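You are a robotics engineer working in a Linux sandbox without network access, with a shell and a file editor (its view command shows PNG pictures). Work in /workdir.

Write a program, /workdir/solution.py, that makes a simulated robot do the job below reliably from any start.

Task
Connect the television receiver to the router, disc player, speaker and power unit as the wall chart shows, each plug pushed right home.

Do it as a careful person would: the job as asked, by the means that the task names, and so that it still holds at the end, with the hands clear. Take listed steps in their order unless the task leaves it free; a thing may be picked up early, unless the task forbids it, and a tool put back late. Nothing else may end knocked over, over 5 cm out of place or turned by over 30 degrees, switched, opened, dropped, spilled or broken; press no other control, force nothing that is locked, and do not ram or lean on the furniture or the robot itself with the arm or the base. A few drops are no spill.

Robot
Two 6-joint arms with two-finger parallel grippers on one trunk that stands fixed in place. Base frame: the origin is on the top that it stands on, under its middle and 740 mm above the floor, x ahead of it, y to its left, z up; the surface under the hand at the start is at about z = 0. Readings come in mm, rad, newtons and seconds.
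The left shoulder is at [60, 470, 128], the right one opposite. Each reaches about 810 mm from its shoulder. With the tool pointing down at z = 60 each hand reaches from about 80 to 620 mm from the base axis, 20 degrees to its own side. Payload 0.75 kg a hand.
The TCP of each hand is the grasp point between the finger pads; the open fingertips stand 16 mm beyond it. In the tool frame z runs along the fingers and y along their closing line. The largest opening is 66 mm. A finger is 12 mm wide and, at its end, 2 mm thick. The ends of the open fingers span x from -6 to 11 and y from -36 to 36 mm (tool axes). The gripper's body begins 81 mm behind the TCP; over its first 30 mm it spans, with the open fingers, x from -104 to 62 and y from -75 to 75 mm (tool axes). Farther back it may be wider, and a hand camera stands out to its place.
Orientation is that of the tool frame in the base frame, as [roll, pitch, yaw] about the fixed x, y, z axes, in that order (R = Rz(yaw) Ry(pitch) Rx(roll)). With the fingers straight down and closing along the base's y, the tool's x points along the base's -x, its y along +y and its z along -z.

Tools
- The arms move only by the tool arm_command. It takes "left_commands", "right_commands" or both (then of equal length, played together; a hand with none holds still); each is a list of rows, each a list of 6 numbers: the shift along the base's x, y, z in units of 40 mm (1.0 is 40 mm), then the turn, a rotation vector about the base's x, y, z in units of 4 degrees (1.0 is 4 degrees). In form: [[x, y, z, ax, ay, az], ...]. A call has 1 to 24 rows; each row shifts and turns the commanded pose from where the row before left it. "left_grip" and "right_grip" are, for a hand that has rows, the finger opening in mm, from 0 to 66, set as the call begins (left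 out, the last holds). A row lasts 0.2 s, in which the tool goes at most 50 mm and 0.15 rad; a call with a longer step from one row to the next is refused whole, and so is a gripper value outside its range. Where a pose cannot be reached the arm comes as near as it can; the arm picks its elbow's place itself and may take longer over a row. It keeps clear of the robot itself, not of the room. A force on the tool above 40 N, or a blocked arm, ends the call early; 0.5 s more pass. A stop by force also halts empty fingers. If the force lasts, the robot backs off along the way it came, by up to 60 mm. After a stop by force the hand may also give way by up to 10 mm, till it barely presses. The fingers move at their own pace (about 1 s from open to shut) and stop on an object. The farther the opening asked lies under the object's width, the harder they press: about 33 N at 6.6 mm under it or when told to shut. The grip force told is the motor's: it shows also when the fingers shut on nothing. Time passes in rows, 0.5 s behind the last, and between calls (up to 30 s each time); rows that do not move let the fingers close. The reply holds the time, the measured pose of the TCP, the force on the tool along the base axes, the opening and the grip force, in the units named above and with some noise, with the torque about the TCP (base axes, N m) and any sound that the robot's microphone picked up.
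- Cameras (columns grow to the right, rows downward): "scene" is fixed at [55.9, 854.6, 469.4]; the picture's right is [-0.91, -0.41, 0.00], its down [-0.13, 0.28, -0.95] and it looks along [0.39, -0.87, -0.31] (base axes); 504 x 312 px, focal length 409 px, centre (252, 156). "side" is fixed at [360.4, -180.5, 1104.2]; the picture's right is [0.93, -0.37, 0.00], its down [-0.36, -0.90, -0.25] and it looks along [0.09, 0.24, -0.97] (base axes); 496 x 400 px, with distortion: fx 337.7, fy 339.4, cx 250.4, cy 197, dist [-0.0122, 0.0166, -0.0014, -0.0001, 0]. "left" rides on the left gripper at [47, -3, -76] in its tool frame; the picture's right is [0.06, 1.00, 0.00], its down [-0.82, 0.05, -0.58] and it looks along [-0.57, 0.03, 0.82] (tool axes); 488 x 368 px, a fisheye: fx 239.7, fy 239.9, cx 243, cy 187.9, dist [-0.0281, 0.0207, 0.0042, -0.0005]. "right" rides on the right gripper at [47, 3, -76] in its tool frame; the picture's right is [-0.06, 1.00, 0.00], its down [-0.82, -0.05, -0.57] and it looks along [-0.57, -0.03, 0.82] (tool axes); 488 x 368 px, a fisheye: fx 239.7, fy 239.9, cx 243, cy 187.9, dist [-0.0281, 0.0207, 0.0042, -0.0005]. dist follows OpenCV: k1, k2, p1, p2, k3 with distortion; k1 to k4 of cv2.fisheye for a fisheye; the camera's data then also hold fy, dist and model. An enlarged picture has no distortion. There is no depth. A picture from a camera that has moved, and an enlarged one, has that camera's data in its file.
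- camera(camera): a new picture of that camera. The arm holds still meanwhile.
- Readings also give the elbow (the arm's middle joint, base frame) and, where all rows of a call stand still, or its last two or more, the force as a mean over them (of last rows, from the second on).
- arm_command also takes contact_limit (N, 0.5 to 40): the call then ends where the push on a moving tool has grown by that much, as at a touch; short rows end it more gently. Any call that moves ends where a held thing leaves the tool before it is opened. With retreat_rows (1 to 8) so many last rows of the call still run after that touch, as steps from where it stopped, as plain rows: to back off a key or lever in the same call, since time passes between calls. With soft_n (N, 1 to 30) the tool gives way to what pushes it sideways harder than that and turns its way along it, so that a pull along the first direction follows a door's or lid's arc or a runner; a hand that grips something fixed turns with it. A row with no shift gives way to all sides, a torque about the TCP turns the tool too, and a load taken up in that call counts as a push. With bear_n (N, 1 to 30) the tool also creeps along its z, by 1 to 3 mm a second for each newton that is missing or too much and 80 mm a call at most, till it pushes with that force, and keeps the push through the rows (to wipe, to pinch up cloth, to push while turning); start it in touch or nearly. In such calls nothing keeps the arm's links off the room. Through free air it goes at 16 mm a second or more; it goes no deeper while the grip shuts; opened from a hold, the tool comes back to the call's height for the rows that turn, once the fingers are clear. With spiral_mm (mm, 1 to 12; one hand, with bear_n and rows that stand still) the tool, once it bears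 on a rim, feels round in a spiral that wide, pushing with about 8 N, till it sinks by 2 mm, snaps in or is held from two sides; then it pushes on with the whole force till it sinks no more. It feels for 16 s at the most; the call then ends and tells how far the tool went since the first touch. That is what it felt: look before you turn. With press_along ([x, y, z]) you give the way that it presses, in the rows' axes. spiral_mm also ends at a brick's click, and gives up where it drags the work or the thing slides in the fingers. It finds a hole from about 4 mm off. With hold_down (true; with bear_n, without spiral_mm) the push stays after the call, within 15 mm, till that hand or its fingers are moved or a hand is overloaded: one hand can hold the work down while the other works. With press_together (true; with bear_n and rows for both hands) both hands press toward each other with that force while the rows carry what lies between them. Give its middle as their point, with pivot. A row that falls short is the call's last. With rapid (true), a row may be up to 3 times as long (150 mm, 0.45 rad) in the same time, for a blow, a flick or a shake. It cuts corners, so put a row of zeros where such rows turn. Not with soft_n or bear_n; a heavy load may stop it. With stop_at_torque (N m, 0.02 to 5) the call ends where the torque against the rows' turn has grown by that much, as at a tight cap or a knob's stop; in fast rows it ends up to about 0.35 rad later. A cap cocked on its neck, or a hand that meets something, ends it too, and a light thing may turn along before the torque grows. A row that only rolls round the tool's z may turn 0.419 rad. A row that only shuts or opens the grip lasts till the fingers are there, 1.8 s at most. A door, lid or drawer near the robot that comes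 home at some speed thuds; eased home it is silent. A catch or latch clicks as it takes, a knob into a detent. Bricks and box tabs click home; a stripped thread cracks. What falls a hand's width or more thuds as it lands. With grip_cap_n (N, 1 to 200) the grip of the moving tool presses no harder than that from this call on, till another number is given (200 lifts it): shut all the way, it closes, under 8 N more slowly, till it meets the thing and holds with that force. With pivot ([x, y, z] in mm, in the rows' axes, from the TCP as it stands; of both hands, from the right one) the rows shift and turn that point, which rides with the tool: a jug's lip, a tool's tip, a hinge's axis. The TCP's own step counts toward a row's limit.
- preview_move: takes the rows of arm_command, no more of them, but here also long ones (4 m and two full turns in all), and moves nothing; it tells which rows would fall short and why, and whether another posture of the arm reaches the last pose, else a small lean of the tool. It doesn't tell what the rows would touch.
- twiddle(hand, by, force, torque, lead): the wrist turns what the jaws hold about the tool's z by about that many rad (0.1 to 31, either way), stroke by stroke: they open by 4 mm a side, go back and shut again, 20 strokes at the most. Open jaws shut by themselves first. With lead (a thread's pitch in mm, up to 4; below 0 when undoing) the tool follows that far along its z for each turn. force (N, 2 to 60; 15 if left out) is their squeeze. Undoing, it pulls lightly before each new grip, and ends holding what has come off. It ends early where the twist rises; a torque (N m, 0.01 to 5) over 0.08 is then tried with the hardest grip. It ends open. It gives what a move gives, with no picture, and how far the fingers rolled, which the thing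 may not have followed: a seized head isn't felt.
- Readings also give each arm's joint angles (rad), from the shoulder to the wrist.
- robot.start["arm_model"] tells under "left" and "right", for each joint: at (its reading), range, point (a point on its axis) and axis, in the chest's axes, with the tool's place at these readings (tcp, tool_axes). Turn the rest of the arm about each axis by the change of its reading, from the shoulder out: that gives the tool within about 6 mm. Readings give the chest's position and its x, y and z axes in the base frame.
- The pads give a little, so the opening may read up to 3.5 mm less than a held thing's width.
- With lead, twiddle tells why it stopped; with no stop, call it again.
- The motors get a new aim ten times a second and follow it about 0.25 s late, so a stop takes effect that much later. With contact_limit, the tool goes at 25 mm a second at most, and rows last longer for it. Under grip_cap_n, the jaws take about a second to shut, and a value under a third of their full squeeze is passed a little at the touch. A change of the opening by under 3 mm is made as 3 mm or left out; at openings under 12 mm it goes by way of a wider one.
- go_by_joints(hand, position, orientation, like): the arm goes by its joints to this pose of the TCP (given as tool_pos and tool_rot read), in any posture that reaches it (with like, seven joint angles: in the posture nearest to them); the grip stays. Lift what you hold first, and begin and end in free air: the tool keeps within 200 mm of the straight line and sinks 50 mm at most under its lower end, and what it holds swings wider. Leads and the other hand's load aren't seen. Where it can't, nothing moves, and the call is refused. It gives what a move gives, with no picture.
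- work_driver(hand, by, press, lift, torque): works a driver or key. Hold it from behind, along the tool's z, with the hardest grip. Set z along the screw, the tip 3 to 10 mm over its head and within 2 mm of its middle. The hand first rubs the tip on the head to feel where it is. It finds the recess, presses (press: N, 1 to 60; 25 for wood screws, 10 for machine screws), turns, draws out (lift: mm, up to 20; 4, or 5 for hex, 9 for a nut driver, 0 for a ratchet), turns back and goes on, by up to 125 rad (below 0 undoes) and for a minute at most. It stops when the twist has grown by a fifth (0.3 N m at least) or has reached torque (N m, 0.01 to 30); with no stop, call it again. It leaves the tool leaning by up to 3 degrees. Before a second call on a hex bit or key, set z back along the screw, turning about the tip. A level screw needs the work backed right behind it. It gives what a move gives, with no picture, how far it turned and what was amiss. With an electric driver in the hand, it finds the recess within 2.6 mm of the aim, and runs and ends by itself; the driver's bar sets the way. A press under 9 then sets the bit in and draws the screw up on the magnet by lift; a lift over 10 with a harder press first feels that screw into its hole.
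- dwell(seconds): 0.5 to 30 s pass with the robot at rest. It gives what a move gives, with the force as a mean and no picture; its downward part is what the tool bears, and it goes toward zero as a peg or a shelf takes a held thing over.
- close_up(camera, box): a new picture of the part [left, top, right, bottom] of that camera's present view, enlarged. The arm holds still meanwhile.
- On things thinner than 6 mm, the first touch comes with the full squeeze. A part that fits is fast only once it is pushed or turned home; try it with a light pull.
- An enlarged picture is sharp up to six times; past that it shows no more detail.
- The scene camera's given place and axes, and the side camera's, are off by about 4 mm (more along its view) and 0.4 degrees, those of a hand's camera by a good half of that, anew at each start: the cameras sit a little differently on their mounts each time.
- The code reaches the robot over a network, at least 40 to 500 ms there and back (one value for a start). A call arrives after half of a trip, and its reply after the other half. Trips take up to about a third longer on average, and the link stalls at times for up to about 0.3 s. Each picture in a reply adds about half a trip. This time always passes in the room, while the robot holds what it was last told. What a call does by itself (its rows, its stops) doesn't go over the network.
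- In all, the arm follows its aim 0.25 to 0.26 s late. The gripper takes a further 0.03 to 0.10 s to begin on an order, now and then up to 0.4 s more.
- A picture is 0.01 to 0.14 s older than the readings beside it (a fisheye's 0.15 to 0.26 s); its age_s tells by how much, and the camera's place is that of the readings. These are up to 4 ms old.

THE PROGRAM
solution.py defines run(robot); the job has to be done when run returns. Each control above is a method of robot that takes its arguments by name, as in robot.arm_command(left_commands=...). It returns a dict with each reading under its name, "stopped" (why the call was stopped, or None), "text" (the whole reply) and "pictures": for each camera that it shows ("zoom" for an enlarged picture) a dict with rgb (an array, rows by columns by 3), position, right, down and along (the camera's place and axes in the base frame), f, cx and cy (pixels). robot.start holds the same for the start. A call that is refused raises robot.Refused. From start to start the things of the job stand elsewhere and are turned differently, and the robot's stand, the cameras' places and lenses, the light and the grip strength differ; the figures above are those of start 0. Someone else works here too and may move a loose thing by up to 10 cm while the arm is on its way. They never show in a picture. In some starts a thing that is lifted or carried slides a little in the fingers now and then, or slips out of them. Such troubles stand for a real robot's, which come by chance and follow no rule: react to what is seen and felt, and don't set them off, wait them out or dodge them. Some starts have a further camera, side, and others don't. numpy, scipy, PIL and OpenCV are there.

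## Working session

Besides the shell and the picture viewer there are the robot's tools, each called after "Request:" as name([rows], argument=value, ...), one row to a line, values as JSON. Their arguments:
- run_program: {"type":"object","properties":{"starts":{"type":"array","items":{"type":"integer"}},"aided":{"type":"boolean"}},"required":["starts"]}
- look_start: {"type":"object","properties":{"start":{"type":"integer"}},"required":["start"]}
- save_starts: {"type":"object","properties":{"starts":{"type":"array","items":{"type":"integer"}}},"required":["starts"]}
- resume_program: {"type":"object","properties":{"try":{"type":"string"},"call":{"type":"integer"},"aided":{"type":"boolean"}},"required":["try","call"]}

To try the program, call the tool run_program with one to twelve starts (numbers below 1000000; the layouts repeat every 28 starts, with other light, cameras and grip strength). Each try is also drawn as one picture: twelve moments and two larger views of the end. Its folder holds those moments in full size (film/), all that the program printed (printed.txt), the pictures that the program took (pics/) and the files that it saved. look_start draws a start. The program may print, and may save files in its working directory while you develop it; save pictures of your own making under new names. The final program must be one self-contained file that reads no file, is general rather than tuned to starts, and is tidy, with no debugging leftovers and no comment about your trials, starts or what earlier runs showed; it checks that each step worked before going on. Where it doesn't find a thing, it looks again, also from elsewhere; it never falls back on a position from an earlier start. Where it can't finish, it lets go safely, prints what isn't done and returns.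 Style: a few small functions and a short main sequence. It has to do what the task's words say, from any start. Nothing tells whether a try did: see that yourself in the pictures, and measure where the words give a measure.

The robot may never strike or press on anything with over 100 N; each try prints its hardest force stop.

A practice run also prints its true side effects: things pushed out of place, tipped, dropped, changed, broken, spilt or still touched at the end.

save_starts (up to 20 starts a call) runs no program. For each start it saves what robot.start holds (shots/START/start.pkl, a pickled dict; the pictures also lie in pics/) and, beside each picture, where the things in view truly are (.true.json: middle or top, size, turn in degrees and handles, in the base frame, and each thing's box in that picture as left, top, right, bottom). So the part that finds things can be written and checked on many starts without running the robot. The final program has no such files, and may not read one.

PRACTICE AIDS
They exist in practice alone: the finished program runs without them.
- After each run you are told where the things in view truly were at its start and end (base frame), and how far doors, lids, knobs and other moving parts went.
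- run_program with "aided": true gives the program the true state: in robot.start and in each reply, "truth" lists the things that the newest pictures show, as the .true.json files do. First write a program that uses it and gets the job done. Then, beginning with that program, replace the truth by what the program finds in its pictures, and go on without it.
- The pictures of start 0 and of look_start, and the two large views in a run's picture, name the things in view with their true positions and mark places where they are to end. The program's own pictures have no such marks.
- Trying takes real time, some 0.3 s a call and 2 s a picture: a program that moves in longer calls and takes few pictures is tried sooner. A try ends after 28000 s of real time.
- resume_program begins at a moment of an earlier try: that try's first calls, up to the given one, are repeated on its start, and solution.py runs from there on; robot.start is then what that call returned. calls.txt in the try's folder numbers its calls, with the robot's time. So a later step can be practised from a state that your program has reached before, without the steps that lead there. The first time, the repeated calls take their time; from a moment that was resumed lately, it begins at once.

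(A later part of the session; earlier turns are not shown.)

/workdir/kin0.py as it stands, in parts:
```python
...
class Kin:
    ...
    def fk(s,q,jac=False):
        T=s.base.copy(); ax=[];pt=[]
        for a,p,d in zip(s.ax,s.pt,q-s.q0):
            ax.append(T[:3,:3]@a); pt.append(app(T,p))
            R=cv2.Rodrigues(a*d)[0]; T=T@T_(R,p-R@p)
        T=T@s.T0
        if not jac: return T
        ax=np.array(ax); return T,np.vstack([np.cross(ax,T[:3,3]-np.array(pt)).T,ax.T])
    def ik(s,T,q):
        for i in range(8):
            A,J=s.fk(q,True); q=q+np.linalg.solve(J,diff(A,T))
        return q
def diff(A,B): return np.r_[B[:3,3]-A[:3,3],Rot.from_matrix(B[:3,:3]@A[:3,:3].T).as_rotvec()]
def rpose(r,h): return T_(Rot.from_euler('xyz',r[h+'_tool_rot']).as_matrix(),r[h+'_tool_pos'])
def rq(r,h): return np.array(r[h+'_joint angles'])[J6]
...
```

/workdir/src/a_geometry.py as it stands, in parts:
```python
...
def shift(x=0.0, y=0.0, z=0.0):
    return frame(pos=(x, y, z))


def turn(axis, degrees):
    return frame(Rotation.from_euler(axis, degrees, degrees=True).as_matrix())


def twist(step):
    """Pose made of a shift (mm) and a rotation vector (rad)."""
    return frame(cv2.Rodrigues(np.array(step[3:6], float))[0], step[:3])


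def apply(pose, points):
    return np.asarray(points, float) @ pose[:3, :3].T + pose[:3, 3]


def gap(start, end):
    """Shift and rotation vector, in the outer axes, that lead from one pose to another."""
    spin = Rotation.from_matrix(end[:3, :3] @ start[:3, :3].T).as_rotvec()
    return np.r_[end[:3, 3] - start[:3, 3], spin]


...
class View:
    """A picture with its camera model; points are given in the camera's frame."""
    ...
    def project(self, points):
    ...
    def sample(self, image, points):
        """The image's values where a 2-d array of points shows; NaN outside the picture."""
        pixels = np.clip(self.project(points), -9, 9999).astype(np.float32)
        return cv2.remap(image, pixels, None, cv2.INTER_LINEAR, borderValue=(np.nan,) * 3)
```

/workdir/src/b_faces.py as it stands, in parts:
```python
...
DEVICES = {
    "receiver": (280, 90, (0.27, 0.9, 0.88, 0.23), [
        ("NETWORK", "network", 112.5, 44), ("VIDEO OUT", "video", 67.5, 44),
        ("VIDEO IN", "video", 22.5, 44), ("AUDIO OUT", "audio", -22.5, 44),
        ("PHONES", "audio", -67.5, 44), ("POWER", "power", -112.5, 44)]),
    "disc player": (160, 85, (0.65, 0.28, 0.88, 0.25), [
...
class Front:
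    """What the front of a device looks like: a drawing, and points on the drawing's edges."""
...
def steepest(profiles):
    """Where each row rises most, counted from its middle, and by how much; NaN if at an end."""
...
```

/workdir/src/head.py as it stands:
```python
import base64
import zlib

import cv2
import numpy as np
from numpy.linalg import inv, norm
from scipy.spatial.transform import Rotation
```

Request:
run_program(starts=[3], aided=true)

```text
start 3: the program ran to its end; ended at 454 s after 395 calls; force stops 0; side effects: none; picture: runs/010_start3/film.png
truly, at the start (base frame, mm): network lead middle [254.0, 54.0, 3.0]; network plug middle [332.0, 154.0, 7.0], turned -61.0 degrees; network plug middle [381.0, 63.0, 7.0], turned -65.0 degrees; video lead middle [305.0, 324.0, 3.0]; video plug middle [430.0, 321.0, 6.0], turned -116.0 degrees; video plug middle [385.0, 228.0, 6.0], turned -116.0 degrees; audio lead middle [193.0, -149.0, 3.0]; audio plug middle [290.0, -66.0, 6.0], turned -74.0 degrees; audio plug middle [320.0, -166.0, 6.0], turned -74.0 degrees; power lead middle [312.0, -54.0, 3.0]; power plug middle [436.0, -36.0, 7.0], turned -106.0 degrees; power plug middle [407.0, -135.0, 7.0], turned -106.0 degrees; speaker middle [574.0, -192.0, 85.0], turned -90.0 degrees; receiver middle [574.0, 5.0, 45.0], turned -90.0 degrees; disc player middle [574.0, 238.0, 43.0], turned -90.0 degrees; power unit middle [574.0, -282.0, 45.0], turned -90.0 degrees
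truly, at the end (base frame, mm): network lead middle [254.0, 54.0, 3.0]; network plug middle [332.0, 154.0, 7.0], turned -61.0 degrees; network plug middle [381.0, 63.0, 7.0], turned -65.0 degrees; video lead middle [305.0, 324.0, 3.0]; video plug middle [430.0, 321.0, 6.0], turned -116.0 degrees; video plug middle [385.0, 228.0, 6.0], turned -116.0 degrees; audio lead middle [193.0, -149.0, 3.0]; audio plug middle [290.0, -66.0, 6.0], turned -74.0 degrees; audio plug middle [320.0, -166.0, 6.0], turned -74.0 degrees; power lead middle [312.0, -54.0, 3.0]; power plug middle [436.0, -36.0, 7.0], turned -106.0 degrees; power plug middle [407.0, -135.0, 7.0], turned -106.0 degrees; copper-ended battery middle [295.0, 475.0, 13.0], turned -90.0 degrees; copper-ended battery middle [340.0, 475.0, 13.0], turned -90.0 degrees; battery rest middle [355.0, 475.0, 9.0], turned -90.0 degrees; battery lid middle [405.0, 475.0, 18.0], turned -90.0 degrees
 3.124] [-5.4, 8.2, 0.4] [-0.03, -0.1, -0.05]
left 20 [15.4  2.9 -5.2] [3.134, 0.661, 3.124] [-5.5, 7.1, 0.0] [-0.03, -0.12, -0.09]
left 25 [20.5  0.4 -5.5] [3.136, 0.662, 3.124] [-6.5, 8.1, -0.2] [-0.14, -0.13, -0.15]
left 30 [24.9  1.2 -5.6] [3.136, 0.66, 3.122] [-6.1, 7.3, 0.4] [-0.1, -0.16, -0.16]
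left 35 [26.3 -3.2 -6.4] [3.136, 0.656, 3.117] [-7.0, 7.7, 2.0] [-0.12, -0.14, -0.13]
left 40 [26.4 -6.9 -6.4] [3.136, 0.653, 3.109] [-9.1, 8.6, -0.6] [-0.13, -0.1, -0.14]
left 45 [ 26.6 -10.9  -7.5] [3.138, 0.65, 3.101] [-11.0, 7.1, 1.2] [0.04, 0.01, -0.03]
left 50 [ 26.7 -16.2  -7.8] [-3.138, 0.649, 3.098] [-13.4, 9.6, 0.3] [-0.13, -0.05, -0.17]
left 55 [ 27.  -20.   -8.6] [-3.14, 0.646, 3.088] [-15.9, 9.3, 0.6] [-0.16, -0.09, -0.15]
left 45 [ 26.5 -12.2 -17.3] [3.128, 0.64, 3.094] [1.4, -9.5, -0.7] [0.06, 0.19, 0.1]
left 35 [ 28.6  -1.6 -20.1] [3.117, 0.644, 3.109] [6.9, -11.7, -2.9] [0.06, 0.13, 0.1]
left 25 [ 22.9   4.4 -18. ] [3.119, 0.648, 3.122] [7.7, -9.6, -2.3] [0.12, 0.13, 0.16]
left 15 [ 11.9   3.3 -17.8] [3.117, 0.649, 3.119] [7.4, -10.0, -1.7] [0.12, 0.1, 0.09]
left 0 [ -3.3   3.2 -17.2] [3.117, 0.649, 3.119] [6.2, -9.6, -2.7] [0.07, 0.15, 0.14]
right 0 [-2.9 -5.2 -1.2] [-3.142, 0.668, -3.128] [-4.0, -6.5, 0.4] [0.15, -0.06, 0.12]
right 10 [ 7.5 -4.3 -1.6] [3.142, 0.67, -3.131] [-4.4, -7.8, 0.9] [0.14, -0.04, 0.15]
right 20 [16.7 -4.  -1. ] [-3.141, 0.668, -3.131] [-5.2, -7.6, -0.6] [0.16, -0.13, 0.15]
right 25 [19.6 -3.  -2.2] [-3.141, 0.667, -3.129] [-5.7, -7.6, 0.6] [0.07, -0.07, 0.12]
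right 30 [19.8  2.1 -2.4] [3.142, 0.66, -3.117] [-7.2, -7.4, 0.2] [0.07, -0.07, 0.13]
right 35 [20.   5.1 -3.5] [3.142, 0.654, -3.108] [-9.5, -8.0, -0.3] [0.08, -0.08, 0.13]
right 40 [20.2  9.1 -4.2] [3.141, 0.651, -3.1] [-12.0, -9.4, 0.6] [0.07, -0.06, 0.11]
right 45 [19.9 14.2 -5.1] [3.14, 0.647, -3.091] [-12.9, -6.8, 1.0] [0.08, 0.03, 0.1]
right 50 [19.8 17.9 -6.5] [3.14, 0.644, -3.086] [-16.0, -8.4, 0.6] [0.1, -0.04, 0.11]
right 55 [20.1 22.4 -6.2] [3.14, 0.64, -3.077] [-18.5, -9.6, -0.1] [0.08, 0.01, 0.09]
right 45 [ 20.   14.3 -16.1] [-3.124, 0.635, -3.082] [-1.1, 7.2, -0.7] [-0.05, 0.19, -0.06]
right 35 [ 20.2   5.5 -17.9] [-3.115, 0.639, -3.095] [3.7, 11.4, -1.8] [-0.14, 0.18, -0.15]
right 25 [ 20.   -3.3 -15.7] [-3.115, 0.645, -3.112] [6.5, 10.4, -2.1] [-0.14, 0.13, -0.15]
right 15 [ 12.6  -5.8 -15. ] [-3.116, 0.649, -3.117] [6.4, 10.3, -1.8] [-0.12, 0.14, -0.12]
right 0 [ -2.2  -6.6 -13.9] [-3.116, 0.649, -3.117] [6.2, 9.3, -1.9] [-0.14, 0.12, -0.13]
```

```bash
cd /workdir; cp runs/010_start3/log.pkl ident3.pkl; cat > ident.py <<'EOF'
from kin0 import *
st,x0,y0,log=pickle.load(open('ident3.pkl','rb'))
E={};
for h in ('left','right'):
    K=Kin(st,h); rows=[]
    for hh,tag,Tc,r,z in log:
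        if hh!=h: continue
        q=K.ik(rpose(r,h),rq(r,h)); qc=K.ik(Tc,q); T,J=K.fk(q,True)
        w=np.r_[np.array(r[h+'_ft_force'])/1000,r[h+'_wrist_torque']]
        tau=J.T@w
        rows.append((tag,qc-q,tau,q,qc))
    e=np.array([r[1] for r in rows]); tau=np.array([r[2] for r in rows])
    for j in range(6):
        A=np.c_[e[:,j],np.ones(len(e))]; c=np.linalg.lstsq(A,-tau[:,j],rcond=None)[0]
        print(h,j,'Kp',c.round(2),'res',np.std(A@c+tau[:,j]).round(3),'e range',np.percentile(e[:-16,j]*1000,[3,25,50,75,97]).round(1))
    if h=='left':
        for i,r in enumerate(rows):
            if r[0][0]=='j' and r[0] in('j0','j1','j2','j4'):
                j=int(r[0][1]); print(r[0],((r[4]-rows[14][4])[j]*1000).round(1),((r[3]-rows[14][4])*1000).round(1))
        for r in rows[-16:]: print(r[0],(r[1]*1000).round(1),r[2].round(2))
EOF
python3 ident.py
```

```text
left 0 Kp [55.93  0.17] res 0.611 e range [-5.9 -1.8 -1.5 -1.1  2.8]
left 1 Kp [32.81 -0.15] res 0.501 e range [-14.7   2.2   5.    8.2  14. ]
left 2 Kp [116.68   2.52] res 1.125 e range [-32.7 -26.6 -24.5 -21.3  -4.8]
left 3 Kp [ 8.49 -0.16] res 0.275 e range [-9.7  5.8  8.1 10.1 15.9]
left 4 Kp [-19.81   0.06] res 0.975 e range [ 4.1 14.  16.6 18.6 21. ]
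left 5 Kp [ 1.1 -0. ] res 0.044 e range [-16.5 -10.8  -7.9  -5.1  12.2]
j0 12.0 [  9.7 -14.   32.1  -5.  -19.5   6.2]
j0 24.0 [ 23.3 -11.2  28.9  -6.8 -16.3   8.3]
j0 18.0 [ 21.4 -10.1  29.9  -7.6 -19.    8.3]
j0 12.0 [ 16.5  -9.4  28.9  -7.8 -17.8   8.4]
j0 6.0 [  9.2  -8.3  26.6  -5.8 -16.8   6.4]
j0 0.0 [  6.3  -8.1  27.1  -8.9 -17.2   9.5]
j0 -6.0 [ -0.9  -7.5  26.1  -8.6 -17.    8.9]
j0 -12.0 [ -6.7  -6.8  25.5  -8.9 -16.3  10.3]
j0 -24.0 [-20.9  -6.8  25.9  -8.6 -18.4   7.8]
j0 -12.0 [-12.2  -6.8  27.   -9.6 -17.9   9.5]
j0 0.0 [ -0.3  -6.5  26.2 -10.  -14.7   9.3]
j1 12.0 [ -0.4  -1.7  26.5  -5.6 -20.8   3.5]
j1 24.0 [  0.2  13.8  26.  -13.1 -19.5  12.4]
j1 18.0 [  1.5  13.   26.3 -10.9 -16.1  10.2]
j1 12.0 [  1.7  13.4  25.5 -11.2 -14.   12.7]
j1 6.0 [  1.5  13.2  25.9 -11.1 -19.9  11.8]
j1 0.0 [  1.5  13.2  24.8 -10.8 -18.6   7.8]
j1 -6.0 [  1.1  10.8  25.5 -10.8 -18.5   8.3]
j1 -12.0 [  1.1   8.2  26.3  -7.3 -16.7   5.1]
j1 -24.0 [  0.4  -9.9  25.5 -11.1 -19.2  10.8]
j1 -12.0 [  1.1 -10.9  26.6 -13.8 -19.3  13.2]
j1 -0.0 [  1.5  -9.2  25.2  -9.1 -18.   13.8]
j2 20.0 [  0.9  -9.9  42.7  -4.5 -17.2   6.2]
j2 40.0 [  1.7  -9.1  60.1  -7.8 -16.6   6.9]
j2 30.0 [  1.3  -7.9  56.1  -8.9 -14.   11.5]
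j2 20.0 [  0.9  -7.7  51.1  -6.7 -14.5   4.9]
j2 10.0 [  1.8  -8.3  43.  -10.2 -16.   10. ]
j2 0.0 [  1.8  -7.2  30.   -8.2 -15.2  11.4]
j2 -10.0 [  1.1  -8.5  22.1  -6.5 -21.1   5.9]
j2 -20.0 [  1.5  -6.4   7.5  -8.  -16.1   7.9]
j2 -40.0 [  1.6  -6.7  -4.8  -8.1 -16.8  10. ]
j2 -20.0 [  1.6  -5.9  -6.9  -8.  -14.   11.6]
j2 0.0 [  1.3  -5.9  18.4  -6.6 -17.7   4.7]
j4 40.0 [  1.4  -3.1  21.7 -11.2  18.6  10.7]
j4 80.0 [ 0.9 -3.9 24.  -8.  61.4  7. ]
j4 60.0 [  1.   -4.2  24.6 -10.1  43.4   7.2]
j4 40.0 [ 1.1 -2.5 22.1 -5.6 28.   5. ]
j4 20.0 [ 1.5 -2.8 23.  -7.9 10.4  6.4]
j4 0.0 [  1.3  -2.2  20.6 -12.4 -12.   13. ]
j4 -20.0 [  2.   -2.9  22.5  -8.2 -31.3   7.6]
j4 -40.0 [  1.1  -3.9  23.9  -9.9 -50.6   5.7]
j4 -80.0 [  1.5  -2.1  20.5  -8.8 -85.4   7.3]
j4 -40.0 [  1.9  -2.2  21.5 -11.7 -62.7  10.1]
j4 0.0 [  1.7  -2.4  21.4  -7.9 -16.    7.6]
push [ -2.8  10.5 -31.8   5.   20.7  -3.8] [-0.2   0.32  1.62  0.39  0.97  0.03]
push [ -4.1  11.6 -36.4   9.2  19.3  -7.5] [-1.05  0.3   2.41  0.22  1.7  -0.02]
push [ -2.7  12.6 -40.4  10.1  22.5  -8.3] [-0.6   0.47  2.28  0.25  1.49 -0.05]
push [ -5.1   6.5 -30.8   9.2  20.7  -7.8] [-0.57  0.59  2.58  0.36  1.61 -0.03]
push [ -4.3  10.7 -37.9   7.4  24.1  -5.8] [-0.42  0.19  2.14  0.23  1.44 -0.07]
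push [-13.1   6.  -30.4   2.   18.4  -4. ] [-0.23 -0.7   1.76  0.2   1.51 -0.03]
push [-22.8   8.5 -33.7  -0.8  17.   -3.9] [ 0.32  0.99  3.18  0.67  1.88 -0.03]
push [-32.1   9.8 -38.7  -3.3  19.9  -5.2] [ 1.71  0.12  2.69  0.83  1.85 -0.05]
push [-42.9  10.2 -40.   -5.3  22.6 -10.6] [ 1.87  0.71  3.66  1.08  2.24 -0.06]
push [-52.3  10.9 -42.8  -7.3  21.5  -9.8] [ 3.13  0.58  3.77  1.36  2.28 -0.03]
push [-32.7 -11.9 -28.6  -7.   20.   -3.3] [ 3.39 -0.06 -1.78  0.52 -1.68  0.05]
push [ -8.2 -22.7 -20.7   1.4  19.   -2.4] [ 2.06  0.8  -2.4   0.09 -2.32  0.04]
push [  3.  -15.1 -29.6   6.4  22.1  -7.9] [ 0.74  0.59 -2.32 -0.2  -1.9   0.05]
push [ -0.2 -16.5 -27.4   7.9  19.7  -8.8] [ 0.99  0.2  -2.64 -0.3  -2.02 -0.  ]
push [ -0.7 -16.4 -26.    7.1  18.3  -8.4] [ 1.13  0.82 -2.12 -0.05 -1.86  0.07]
base [  0.1 -15.4 -28.7   8.1  19.2  -7.7] [ 1.02  1.13 -1.08 -0.05 -1.26 -0.02]
right 0 Kp [68.88  0.02] res 0.651 e range [-0.9  0.2  0.9  2.6  4.7]
right 1 Kp [25.59 -0.49] res 0.528 e range [-9.  12.1 14.  16.3 24.8]
right 2 Kp [97.38  2.89] res 1.129 e range [-45.4 -33.7 -31.9 -30.  -20.7]
right 3 Kp [31.86 -0.31] res 0.261 e range [-4.1  4.4  6.4  8.9 13.7]
right 4 Kp [-40.28   0.49] res 0.917 e range [ 7.  15.5 17.7 21.3 24.3]
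right 5 Kp [-0.36 -0.01] res 0.037 e range [-13.   -5.9  -3.2  -0.    9.1]
```

```bash
cd /workdir; python3 - <<'EOF'
from kin0 import *
st,x0,y0,log=pickle.load(open('ident3.pkl','rb'))
for h in ('left','right'):
    K=Kin(st,h)
    for hh,tag,Tc,r,z in [l for l in log if l[0]==h][:16]:
        q=K.ik(rpose(r,h),rq(r,h)); qc=K.ik(Tc,q)
        d=diff(Tc,rpose(r,h))
        print(h,tag,Tc[:3,3].round(),d[:3].round(1),(d[3:]*1000).round(),((qc-q)*1000).round(),r[h+'_ft_force'],r['text'].split('\n')[0][:80])
EOF
```

```text
left wide [389. 164.  71.] [-2.6  0.4  3.7] [-10.   2.   2.] [ -0.  15.  -9. -10.   1.   3.] [-0.2, -2.1, 2.3] t: 5.5
left wide [347. 208. 128.] [-0.2 -0.8 -3.4] [ 5.  1. -5.] [-2. -8. -3.  4.  6. -3.] [4.7, -6.5, -1.2] t: 8.8
left wide [356. 141.  70.] [-3.2  5.2 -2.5] [ 5. -1. -7.] [ -3.  11. -31.  11.  10. -14.] [-2.7, 5.4, 1.9] t: 11.3
left wide [361. 219.  84.] [-1.9  0.3 -2.7] [ 1. 11. -5.] [  2.  -2.  -4. -35.   7.  35.] [4.9, -4.4, -2.3] t: 15.0
left wide [389. 221. 104.] [-4.1  1.2 -0.9] [ -3.   5. -10.] [ -1.  11. -16.  -9.   7.  12.] [-3.8, 5.2, -0.9] t: 18.2
left wide [336.  12. 122.] [-0.5  2.7 -2.1] [ 2.  6. -6.] [  4.   7. -16.  -6.  11.   7.] [-1.2, 4.3, 0.3] t: 21.7
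left wide [299. 159. 148.] [-0.1  0.1 -3.5] [12.  7. -9.] [ 3. -4. -3. -3.  9. 12.] [3.6, -5.8, -1.1] t: 24.8
left wide [353. 176. 101.] [-3.5  2.7  0.1] [  7.  -1. -11.] [ -5.  13. -18.   4.   2.   4.] [-2.9, 4.9, -0.3] t: 27.5
left wide [392.  39.  95.] [-3.1  3.4 -2.9] [ 3. -9. -5.] [ -5.  14. -39.  17.  19. -19.] [-4.3, 8.6, -0.6] t: 30.5
left wide [299. 126.  99.] [-0.1 -0.1 -7. ] [ 19.   2. -14.] [ -1. -15.  -6.   8.   8.   3.] [1.7, -6.7, -3.2] t: 33.5
left wide [377. 148.  97.] [-2.1  0.4 -7.2] [ 8.  5. -9.] [ -2. -10. -11.   8.  12.  -5.] [3.3, -5.6, -1.0] t: 36.5
left wide [389. 103. 120.] [-4.5  1.  -3.3] [  3.  -4. -15.] [ -8.  12. -31.   7.  20.  -2.] [-4.2, 6.8, -2.0] t: 39.7
left wide [340.  26.  89.] [-3.4  2.6 -2.3] [ 11.  -4. -15.] [ -7.  10. -30.  10.  11.  -4.] [-3.6, 8.3, 0.1] t: 42.5
left wide [389. 224.  82.] [-2.5  0.4 -5.2] [-1. 17. -7.] [  5.  -8.  -6. -29.   3.  30.] [5.0, -4.0, -1.5] t: 46.3
left base [449.  65.  80.] [-3.3  3.5 -2.3] [-1.  2. -7.] [  0.  14. -32.   5.  18.  -8.] [-1.4, 4.2, 0.9] t: 49.4
left j0 [444.  60.  80.] [-2.3  4.  -2.4] [-1.  2. -7.] [  2.  14. -32.   5.  20.  -6.] [-3.2, 5.5, 0.7] t: 51.5
right wide [ 389. -108.   74.] [-4.8 -6.3  0.4] [ 2. 10.  2.] [  4.  23. -32. -13.   7.  11.] [-3.6, -4.4, 0.5] t: 233.1
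right wide [389. -96. 116.] [-2.  -4.9  1.4] [-3. -5.  7.] [  1.  20. -29.   6.  11.   4.] [-4.8, -5.6, -1.8] t: 236.3
right wide [389. -70. 145.] [ -2.7  -4.5 -12.7] [-23.  18.   2.] [  2.  -8. -26.  -2.   5.   3.] [0.8, 2.1, -3.1] t: 239.1
right wide [326. -86. 144.] [-1.3 -1.5 -3.1] [-9. -3. 10.] [ -3.   2. -17.   8.   8.  -0.] [1.6, 5.7, -0.1] t: 242.3
right wide [ 389. -105.  104.] [-2.8 -4.2 -5.2] [-5.  8.  3.] [  3.   5. -23.  -3.  11.   4.] [4.3, 6.4, -1.0] t: 245.7
right wide [ 299. -150.  107.] [-0.4 -4.3  1.8] [ 3.  7. 14.] [ 16.  23. -16.  -2.  27.  18.] [2.8, 3.9, -1.2] t: 248.6
right wide [ 361. -184.  133.] [-4.3 -4.8  1.8] [ 5. -1. 15.] [  2.  28. -28.  -4.  13.  14.] [-2.6, -3.8, -1.4] t: 251.7
right wide [300. -99. 145.] [-2.6 -4.3  1.6] [3. 3. 8.] [ -0.  21. -20.  -4.   7.   7.] [-1.6, -5.3, -0.7] t: 254.4
right wide [299. -24. 147.] [-1.5 -5.5  1.2] [-1.  2. 14.] [  2.  24. -32.   4.  16.   3.] [0.0, -7.2, -0.7] t: 256.9
right wide [299.   1. 147.] [-0.3 -7.6  0.7] [-7. -1.  0.] [  2.  21. -30.   4.   2.  -2.] [-0.2, -5.8, 0.8] t: 259.2
right wide [299. -32. 136.] [-2.  -3.3 -4.7] [-12.  -1.  12.] [ -1.   4. -21.  10.  10.  -2.] [0.7, 7.6, -1.9] t: 261.6
right wide [ 299. -115.  144.] [-2.1 -4.  -4.7] [-25.  -3.  20.] [ -5.   4. -27.  12.   7.   7.] [-0.2, 0.6, -3.3] t: 264.9
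right wide [370. -62. 144.] [-2.3 -5.5  2.3] [-0. -5.  9.] [  1.  25. -32.   5.  12.   4.] [-4.2, -7.0, -0.3] t: 267.6
right wide [396.  -5.  72.] [-1.8 -8.9  0.1] [-4.  5.  7.] [  7.  28. -47.   0.  18.   3.] [-2.4, -7.0, 0.9] t: 270.3
right base [449. -55.  80.] [-3.4 -4.3 -1.4] [ 0.  5. 11.] [  2.  19. -36.  -0.  20.   1.] [-4.8, -5.9, -0.2] t: 272.9
right j0 [444. -50.  80.] [-1.9 -4.6 -0.8] [ 4. -2.  4.] [  3.  19. -36.   9.  21. -12.] [-0.5, -0.5, 2.0] t: 275.0
```

```bash
cd /workdir; cat > src/c_fit.py <<'EOF'
# ---------------------------------------------------------------- fitting a model to pictures

def edge_equations(view, image, pose, points, normals, tangents, reach):
    """Finds the model's edges in the image, which grows brighter along their normals.

    Gives their offsets (mm), how a twist of the model would change these, the offsets'
    precision and the edges' contrast.
    """
    spots = apply(pose, points)
    ways = normals @ pose[:3, :3].T
    pixels_per_mm = norm(view.project(spots + 0.1 * ways) - view.project(spots), axis=1) * 10
    pitch = np.maximum(0.6 / pixels_per_mm, reach / 12)
    line = spots[:, None] + ways[:, None] * (pitch[:, None] * np.arange(-13, 14))[..., None]
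    side = (tangents @ pose[:3, :3].T * (1.2 / pixels_per_mm)[:, None])[:, None]
    profiles = sum(view.sample(image, line + k * side) for k in (-1, 0, 1)) / 3
    within = abs(np.arange(-13, 14)) * pitch[:, None] <= reach + 2 * pitch[:, None]
    ends = np.clip(np.arange(27), within.argmax(1)[:, None], 26 - within.argmax(1)[:, None])
    steps, contrast = steepest(np.take_along_axis(profiles, ends, 1))
    offsets = steps * pitch
    offsets[abs(offsets) > reach] = np.nan
    across = np.cross(points - inv(pose)[:3, 3], tangents)
    across /= np.sum(across * normals, 1, keepdims=True)
    slopes = np.c_[across, np.cross(points, across)]
    return offsets, slopes, np.hypot(0.3 / pixels_per_mm, 0.04), contrast / pitch / pixels_per_mm


def fit(measure, guess, spread, reaches, start=None):
    """Moves a pose till its edges meet those measured, held to the guess by its covariance.

    Gives the pose and the information (inverse covariance) that the edges carry.
    """
    pose = guess if start is None else start
    for reach in reaches:
        offsets, slopes, sigma, trust = measure(pose, reach)
        seen = np.isfinite(offsets) & (trust > 0)
        offsets, slopes, sigma, trust = offsets[seen], slopes[seen], sigma[seen], trust[seen]
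        strayed = gap(np.eye(4), inv(guess) @ pose)
        step = np.zeros(6)
        for width in np.geomspace(reach, reach / 4, 5):
            miss = (offsets - slopes @ step) / np.maximum(width, 2 * sigma)
            weights = trust / sigma ** 2 / (1 + miss ** 2) ** 2
            information = slopes.T * weights @ slopes
            step = np.linalg.solve(information + inv(spread),
                                   slopes.T @ (weights * offsets) - inv(spread) @ strayed)
        pose = pose @ twist(step)
    return pose, information


def flatten(view, image, pose, left, right, top, bottom, scale):
    """The picture as it would look printed on the plane x = 0 of a pose."""
    ys = left - (np.arange(round((left - right) * scale)) + 0.5) / scale
    zs = top - (np.arange(round((top - bottom) * scale)) + 0.5) / scale
    ys, zs = np.meshgrid(ys, zs)
    return view.sample(image, apply(pose, np.stack([0 * ys, ys, zs], -1)))


def edge_field(image, floor):
    """The direction of the image's edges, at full length where they are clear."""
    slope = np.nan_to_num(np.stack(np.gradient(cv2.GaussianBlur(image, (5, 5), 1.0)), -1))
    return (slope / np.hypot(norm(slope, axis=-1, keepdims=True), floor)).astype(np.float32)


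def match_front(view, front, pose, span, reach, scale=2):
    """Slides a span (left, right) of the front's drawing over the picture.

    Gives the best agreement (0 to 1) and the pose there.
    """
    left, right = min(span[0], front.width / 2), max(span[1], -front.width / 2)
    top = min(front.height, 136)
    rows = slice((front.height - top) * front.SCALE, None)
    cols = slice(*(round((front.width / 2 - y) * front.SCALE) for y in (left, right)))
    drawing = cv2.resize(front.drawing[rows, cols], (round((left - right) * scale),
                         round(top * scale)), interpolation=cv2.INTER_AREA)
    model = edge_field(drawing, 0.04)
    flat = flatten(view, view.grey, pose, left + reach[0], right - reach[0],
                   top + reach[1], -reach[1], scale)
    scores = cv2.matchTemplate(edge_field(flat, 1.5), model, cv2.TM_CCORR)
    _, best, _, (u, v) = cv2.minMaxLoc(scores)
    return (best / norm(model, axis=-1).sum(),
            pose @ shift(0, reach[0] - u / scale, reach[1] - v / scale))


def fit_front(views, front, guess, spread, start=None, reaches=(2, 2, 1.5, 1, 1, 0.7)):
    """The front's pose in the camera's frame, its information, and how many edges agree."""
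    tangents = np.cross([1, 0, 0], front.normals)

    def measure(pose, reach):
        parts = []
        for view in views:
            offsets, slopes, sigma, contrast = edge_equations(
                view, view.grey, pose, front.points, front.normals, tangents, reach)
            parts.append((offsets, slopes, sigma, 0.1 * np.clip(contrast / 3 - 0.25, 0, 1)))
        return [np.concatenate(column) for column in zip(*parts)]

    pose, information = fit(measure, guess, spread, reaches, start)
    offsets, _, sigma, trust = measure(pose, 1.0)
    return pose, information, 10 * trust[abs(offsets) < 2 * sigma].sum()

EOF
cat src/head.py src/a_geometry.py src/b_faces.py src/c_fit.py > lib0.py; cat > ident2.py <<'EOF'
import time,pickle
from lib0 import *
from kin0 import Kin,rpose,rq
np.set_printoptions(suppress=True,linewidth=160)
st,x0,y0,log=pickle.load(open('ident3.pkl','rb'))
F={n:Front(n) for n in DEVICES}; off={'receiver':0,'disc player':233,'speaker':-197}
out=[];corr={}
for h,tag,Tc,r,z in log:
    v=View(z); t=time.time()
    C=v.pose; hit=C[:3,3]+C[:3,0]*0; d=C[:3,:3]@[0,-.35,1]; yh=C[1,3]+d[1]/d[0]*(x0-C[0,3])-y0
    n='disc player' if yh>150 else 'speaker' if yh<-165 else 'receiver'
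    W=shift(x0,y0+off[n],0); yc=np.clip(yh-off[n],-100,100) if n=='receiver' else 0
    if tag=='wide' or h not in corr: 
        g=inv(C)@W
        best=max((match_front(v,F[n],g@shift(dx,yc,44)@turn('x',ro)@shift(0,-yc,-44),(yc+60,yc-60),(35,25),1.5) for dx in range(-16,17,4) for ro in range(-6,7,2)),key=lambda a:a[0])
    else:
        g=corr[h]@inv(C)@W; best=max((match_front(v,F[n],g@shift(dx),(yc+60,yc-60),(12,12)) for dx in (-6,-3,0,3,6)),key=lambda a:a[0])
    t1=time.time()
    T,I,k=fit_front([v],F[n],g,np.diag([30,30,30,.1,.1,.1])**2,best[1],(2,2,2,2,1.5,1.5,1,1,.7))
    if k>150: corr[h]=T@inv(inv(C)@W)
    Ct=W@inv(T); d=gap(C,Ct)
    if tag in('wide','base','push') and h=='left' or k<150: print(h,tag,n,round(best[0],2),int(k),d[:3].round(1),np.degrees(d[3:]).round(2),np.degrees(np.sqrt(np.diag(inv(I+1e-9*np.eye(6))))[3:]).round(2),round(t1-t,2),round(time.time()-t1,2))
    out.append((h,tag,Tc,r,C,Ct,k,n,T,I))
pickle.dump(out,open('ident3fit.pkl','wb'))
EOF
python3 ident2.py
```

```text
left wide receiver 0.05 84 [ -3.  -40.4  10.1] [ 3.17 -0.06  3.39] [1.69 5.91 0.68] 0.64 0.08
left wide disc player 0.68 1288 [  0.2 -13.4   0.4] [-0.91 -4.63 -0.86] [0.06 0.2  0.15] 0.61 0.04
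left wide disc player 0.54 890 [ -2.8 -16.2   0.4] [-2.   -4.52 -2.05] [0.09 0.22 0.24] 0.61 0.05
left wide receiver 0.78 1030 [ -4.7 -13.6  -2.2] [-0.26 -1.47 -2.17] [0.06 0.16 0.14] 0.61 0.08
left wide disc player 0.66 1097 [ -0.3 -11.2  -2.3] [ 1.01 -3.39  0.06] [0.05 0.19 0.13] 0.6 0.04
left wide receiver 0.68 1113 [ -6.8 -15.   -0.7] [-1.41 -3.35 -0.47] [0.04 0.28 0.1 ] 0.64 0.08
left wide receiver 0.79 1526 [ -5.5 -16.9   1.3] [-2.61 -3.18 -2.41] [0.04 0.18 0.09] 0.56 0.1
left wide disc player 0.67 1031 [ -2.1 -14.8   1.2] [-1.39 -3.54 -1.54] [0.07 0.39 0.18] 0.6 0.04
left wide receiver 0.7 1104 [ -3.7 -13.8  -1.5] [-0.86 -4.89  0.19] [0.04 0.2  0.08] 0.61 0.08
left wide disc player 0.65 1040 [ -3.  -16.8   1.4] [-2.88 -4.64 -2.23] [0.1  0.31 0.24] 0.69 0.04
left wide receiver 0.8 895 [ -4.1 -14.1  -1.7] [-0.61 -3.19 -1.12] [0.07 0.24 0.2 ] 0.55 0.08
left wide receiver 0.74 614 [ -1.6 -11.5  -4.1] [ 0.65 -4.97  1.  ] [0.08 0.3  0.15] 0.65 0.08
left wide receiver 0.74 1231 [ -4.5 -14.5   0.1] [-2.22 -5.3  -0.89] [0.04 0.27 0.1 ] 0.63 0.13
left wide disc player 0.36 487 [ -2.5 -10.7  -2.4] [ 1.44 -2.3  -0.33] [0.11 0.51 0.23] 0.62 0.04
left base receiver 0.35 791 [ -4.6 -15.1  -0.7] [-0.63 -4.02 -0.5 ] [0.04 0.18 0.07] 0.07 0.09
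left base receiver 0.26 383 [ -5.2 -14.8  -1.7] [-0.64 -4.24 -0.47] [0.05 0.2  0.1 ] 0.05 0.08
left push receiver 0.26 381 [ -5.1 -14.7  -1.7] [-0.65 -4.23 -0.51] [0.05 0.2  0.1 ] 0.05 0.08
left push receiver 0.36 438 [ -5.2 -14.8  -1.3] [-0.54 -4.28 -0.41] [0.04 0.17 0.1 ] 0.05 0.08
left push receiver 0.43 479 [ -5.  -15.1  -1.1] [-0.41 -4.08 -0.23] [0.04 0.14 0.08] 0.06 0.08
left push receiver 0.45 466 [ -5.  -15.3  -1. ] [-0.38 -4.09 -0.16] [0.04 0.14 0.08] 0.05 0.07
left push receiver 0.45 475 [ -5.  -15.1  -1.6] [-0.35 -4.14 -0.17] [0.04 0.13 0.09] 0.05 0.07
left push receiver 0.46 455 [ -5.2 -14.6  -1. ] [-0.38 -4.07 -0.19] [0.05 0.14 0.1 ] 0.05 0.07
left push receiver 0.49 458 [ -5.2 -14.8  -1. ] [-0.32 -4.08 -0.1 ] [0.04 0.13 0.09] 0.05 0.07
left push receiver 0.47 430 [ -5.6 -14.6  -1. ] [-0.36 -4.02 -0.09] [0.05 0.14 0.09] 0.05 0.07
left push receiver 0.47 426 [ -5.7 -14.6  -1.1] [-0.31 -4.02  0.04] [0.04 0.14 0.09] 0.05 0.07
left push receiver 0.42 381 [ -5.7 -14.5  -1. ] [-0.31 -3.93  0.05] [0.05 0.15 0.09] 0.05 0.07
left push receiver 0.29 264 [ -5.5 -14.5  -1. ] [-0.34 -4.01 -0.16] [0.06 0.21 0.12] 0.04 0.07
left push receiver 0.23 213 [ -5.  -15.   -1.3] [-0.27 -4.02 -0.18] [0.05 0.26 0.1 ] 0.05 0.07
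left push receiver 0.26 269 [ -5.2 -15.1  -1.7] [-0.31 -4.25 -0.19] [0.05 0.23 0.09] 0.05 0.07
left push receiver 0.2 207 [ -5.2 -15.5  -1.6] [-0.37 -4.19 -0.27] [0.05 0.3  0.11] 0.05 0.07
left push receiver 0.14 222 [ -5.  -15.3  -1.6] [-0.5  -4.13 -0.42] [0.05 0.34 0.11] 0.05 0.07
left base receiver 0.62 640 [ -5.3 -14.9  -1.3] [-0.56 -4.14 -0.5 ] [0.04 0.16 0.08] 0.05 0.07
right wide receiver 0.06 93 [10.5 -6.9 -0.9] [ 0.7   3.11 -3.09] [0.51 2.12 0.42] 0.51 0.07
right base receiver 0.14 149 [10.5 -8.3 -1.6] [ 0.77  2.31 -3.75] [0.1  0.37 0.15] 0.06 0.08
right push receiver 0.1 82 [ 9.6 -7.4 -2.8] [ 0.86  1.79 -3.63] [0.13 0.42 0.16] 0.05 0.08
right push receiver 0.08 60 [ 11.2 -13.9  -0.4] [ 1.88  3.18 -3.63] [0.16 1.03 0.16] 0.05 0.08
right push receiver 0.16 128 [10.3 -8.2 -1.8] [ 0.82  2.34 -3.7 ] [0.07 0.32 0.11] 0.05 0.08
right push receiver 0.12 109 [10.  -8.3 -1.9] [ 0.82  2.23 -3.68] [0.09 0.42 0.14] 0.05 0.08
right push receiver 0.08 74 [ 8.8 -7.9 -3.8] [ 0.67  0.97 -3.83] [0.13 1.13 0.19] 0.06 0.09
```

```bash
cd /workdir; cat > ident3.py <<'EOF'
import pickle
from lib0 import *
from kin0 import Kin,rpose,rq
from scipy.optimize import least_squares
np.set_printoptions(suppress=True,linewidth=160)
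st,x0,y0,log=pickle.load(open('ident3.pkl','rb')); out=pickle.load(open('ident3fit.pkl','rb'))
for h in ('left','right'):
    K=Kin(st,h); O=[o for o in out if o[0]==h and o[6]>300]
    M=np.mean([gap(np.eye(4),inv(rpose(o[3],h))@o[4]) for o in O],0); M=twist(M)
    D=[]
    for o in O:
        q=K.ik(o[4]@inv(M),rq(o[3],h)); D.append((o[1],q,o[5],o[2]))
    def res(x,D):
        return np.array([gap(K.fk(q+x[:6])@M@twist(x[6:12])@shift(0,0,89),shift(*x[12:14])@Ct@shift(0,0,89)) for t,q,Ct,Tc in D])
    W=[d for d in D if d[0] in('wide','base')]
    s=least_squares(lambda x:np.r_[(res(x,W)*[1,1,1,200,200,200]).ravel(),x[6:9]/2,x[9:12]/.004,x[12:]/.4,x[:6]/.04],np.zeros(14))
    print(h,np.degrees(s.x[:6]).round(2),s.x[6:9].round(1),np.degrees(s.x[9:12]).round(2),s.x[12:].round(1))
    R=res(s.x,W); R[:,3:]*=57.3; print(R.round(2))
    for tag in ['j0','j1','j2','j3','j4','j5']:
        S=[d for d in D if d[0]==tag]
        if S: R=res(s.x,S); R[:,3:]*=57.3; print(tag,len(S),R.mean(0).round(2),R.std(0).round(2))
    if h=='left':
      q0=D[13][1]
      for tag in ['j0','j1','j2','j3','j4','j5']:
        j=int(tag[1]); print(tag)
        S=[d for d in D if d[0]==tag]
        print(np.array([(K.ik(d[3],d[1])-d[1])[j]*1000 for d in S]).round(1)); print(np.array([(d[1]-q0)[j]*1000 for d in S]).round(1))
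        print(np.array([(K.ik(d[2]@inv(M@twist(s.x[6:12])),d[1])-d[1]-s.x[:6])[j]*1000 for d in S]).round(1))
EOF
python3 ident3.py
```

```text
left [ 1.96  0.63 -0.55 -4.95 -0.51  4.6 ] [-1.9 -1.7  0.2] [-0.21  0.21  0.12] [0.3 0.2]
[[-1.05  0.17 -0.03 -0.09 -0.03 -0.  ]
 [-0.75  0.34 -0.16 -0.04 -0.03  0.03]
 [ 0.19 -0.95 -0.31  0.14 -0.33 -0.11]
 [-0.45 -0.3   0.05 -0.03  0.02  0.15]
 [ 0.79 -1.09 -0.11  0.14  0.14  0.06]
 [-0.63 -0.53 -0.85  0.14 -0.1  -0.04]
 [-0.4   0.18  0.66 -0.01  0.19 -0.02]
 [ 0.41  0.16 -0.13 -0.05 -0.01  0.09]
 [-0.04 -0.1  -0.07 -0.01  0.05  0.08]
 [-0.24 -0.22 -0.23  0.06 -0.18  0.04]
 [-0.07  0.31 -0.5  -0.14 -0.17  0.04]
 [ 0.35  0.36 -0.5  -0.01 -0.01 -0.  ]
 [-0.45 -0.91  0.26  0.15 -0.01  0.12]
 [ 0.25  0.38  0.66  0.03 -0.03  0.05]
 [ 0.3   0.51  0.15 -0.03 -0.2  -0.05]
 [ 0.14  0.59  0.5   0.03 -0.08  0.01]]
j0 11 [ 0.23  0.46  0.38  0.03 -0.01  0.02] [0.15 0.14 0.09 0.01 0.04 0.02]
j1 11 [ 0.21  0.43  0.37  0.01 -0.    0.05] [0.15 0.13 0.12 0.02 0.06 0.03]
j2 11 [0.22 0.41 0.46 0.02 0.05 0.08] [0.12 0.12 0.14 0.02 0.03 0.07]
j3 11 [0.27 0.37 0.41 0.01 0.03 0.06] [0.14 0.11 0.17 0.04 0.07 0.04]
j4 11 [ 0.2   0.4   0.43  0.02 -0.    0.03] [0.13 0.11 0.16 0.02 0.04 0.05]
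j5 11 [0.24 0.4  0.37 0.02 0.03 0.02] [0.12 0.11 0.12 0.02 0.02 0.03]
j0
[ 1.4  1.3 -3.6 -4.  -3.8 -6.7 -5.7 -4.9 -3.   0.3  0.9]
[ 10.5  22.6  21.4  15.9   9.7   6.6  -0.5  -7.2 -21.2 -12.5  -1.1]
[-0.3  0.5  0.2  0.4 -0.2 -0.5 -0.9 -0.5  0.3 -0.2 -0.1]
j1
[ 13.   11.4   4.4  -0.9  -6.6 -12.8 -17.1 -20.5 -14.8  -1.7   9.7]
[13.  26.6 27.6 26.8 26.6 26.8 25.1 22.4  4.7  3.7  4.2]
[-1.8 -0.2 -1.4 -0.  -0.3 -1.1 -1.8 -0.9 -0.9 -0.4 -1.1]
j2
[-23.8 -19.2 -27.  -32.7 -29.2 -31.3 -30.4 -27.9 -34.5 -14.1 -18.3]
[ 10.6  26.1  23.8  19.5   6.   -1.9 -12.7 -25.3 -38.7 -39.1 -14.9]
[-2.5 -1.9 -1.  -1.9 -0.5 -1.1 -0.7 -0.6  0.1  0.8 -0.1]
j3
[17.5 17.1  8.2  5.1  3.4  6.6  6.4  2.4  0.2  7.7 14.1]
[ 39.6  90.   73.9  51.9  28.6   0.4 -24.4 -45.3 -93.2 -50.7  -7.1]
[ 2.6 -2.5 -1.9 -1.3 -0.1  2.4  2.8  4.   4.1  2.5  1.9]
j4
[23.3 18.1 14.4 13.5  9.2 13.7 11.9  7.7  6.9 22.5 16.4]
[ 36.3  81.4  65.1  46.1  30.3   5.9 -12.3 -28.2 -67.4 -42.9   3.2]
[ 2.2  3.3  2.5  2.6  1.4  0.2  0.1 -0.3  1.5 -0.   0.4]
j5
[ -0.8  -3.8 -15.7 -15.5  -8.  -10.6 -10.3 -19.8  -5.8   5.4 -10.6]
[  50.6  113.6   95.5   65.3   27.9    0.4  -29.9  -50.4 -124.4  -75.6    0.4]
[-1.   0.9 -0.2 -0.7 -0.2 -2.4 -1.3 -1.4 -3.3 -2.6 -2. ]
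right [-1.38  0.04 -0.44  2.09  1.75  0.5 ] [-4.6 -3.6  3.4] [-0.11  0.34  0.3 ] [-2.1 -0.3]
[[  1.78   1.54  -0.23  -0.56   0.19  -0.55]
 [  1.09   2.81   0.06  -0.34   0.24  -0.34]
 [  0.69   0.82   1.35  -0.12   0.18  -0.59]
 [ -0.46   3.09   0.88  -0.1    0.15  -0.48]
 [ 16.21 -20.87 -15.82   1.09  -3.9    6.71]
 [  2.35   2.45   2.1   -0.04   0.79  -0.73]
 [ -0.38  -0.09  -0.27   0.05  -0.03  -0.18]
 [ -2.2    0.68   0.83   0.07   0.11  -0.31]
 [ -2.69   0.77   0.91   0.08   0.26  -0.28]
 [ -2.44   1.24   0.82  -0.     0.28  -0.35]
 [  0.2   -0.19   0.91   0.04  -0.01  -0.3 ]
 [  0.33   1.84   0.44  -0.16   0.14  -0.39]
 [ -1.09   2.05   1.54  -0.07   0.49  -0.36]
 [ -0.05   2.8    1.48   0.01   0.47  -0.5 ]
 [ -0.31   3.     1.39   0.03   0.4   -0.53]]
j0 11 [-0.14  2.62  1.63  0.01  0.5  -0.45] [0.12 0.08 0.07 0.02 0.06 0.04]
j1 11 [-0.07  2.74  1.63  0.01  0.55 -0.48] [0.07 0.14 0.1  0.02 0.04 0.02]
j2 11 [-0.05  2.67  1.62  0.01  0.51 -0.45] [0.1  0.1  0.13 0.03 0.05 0.03]
j3 11 [-0.09  2.65  1.63  0.    0.49 -0.47] [0.24 0.35 0.11 0.04 0.05 0.03]
j4 11 [-0.1   2.66  1.52  0.01  0.47 -0.45] [0.22 0.1  0.1  0.02 0.12 0.02]
j5 11 [-0.06  2.63  1.68  0.01  0.52 -0.45] [0.12 0.43 0.07 0.01 0.05 0.03]
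```

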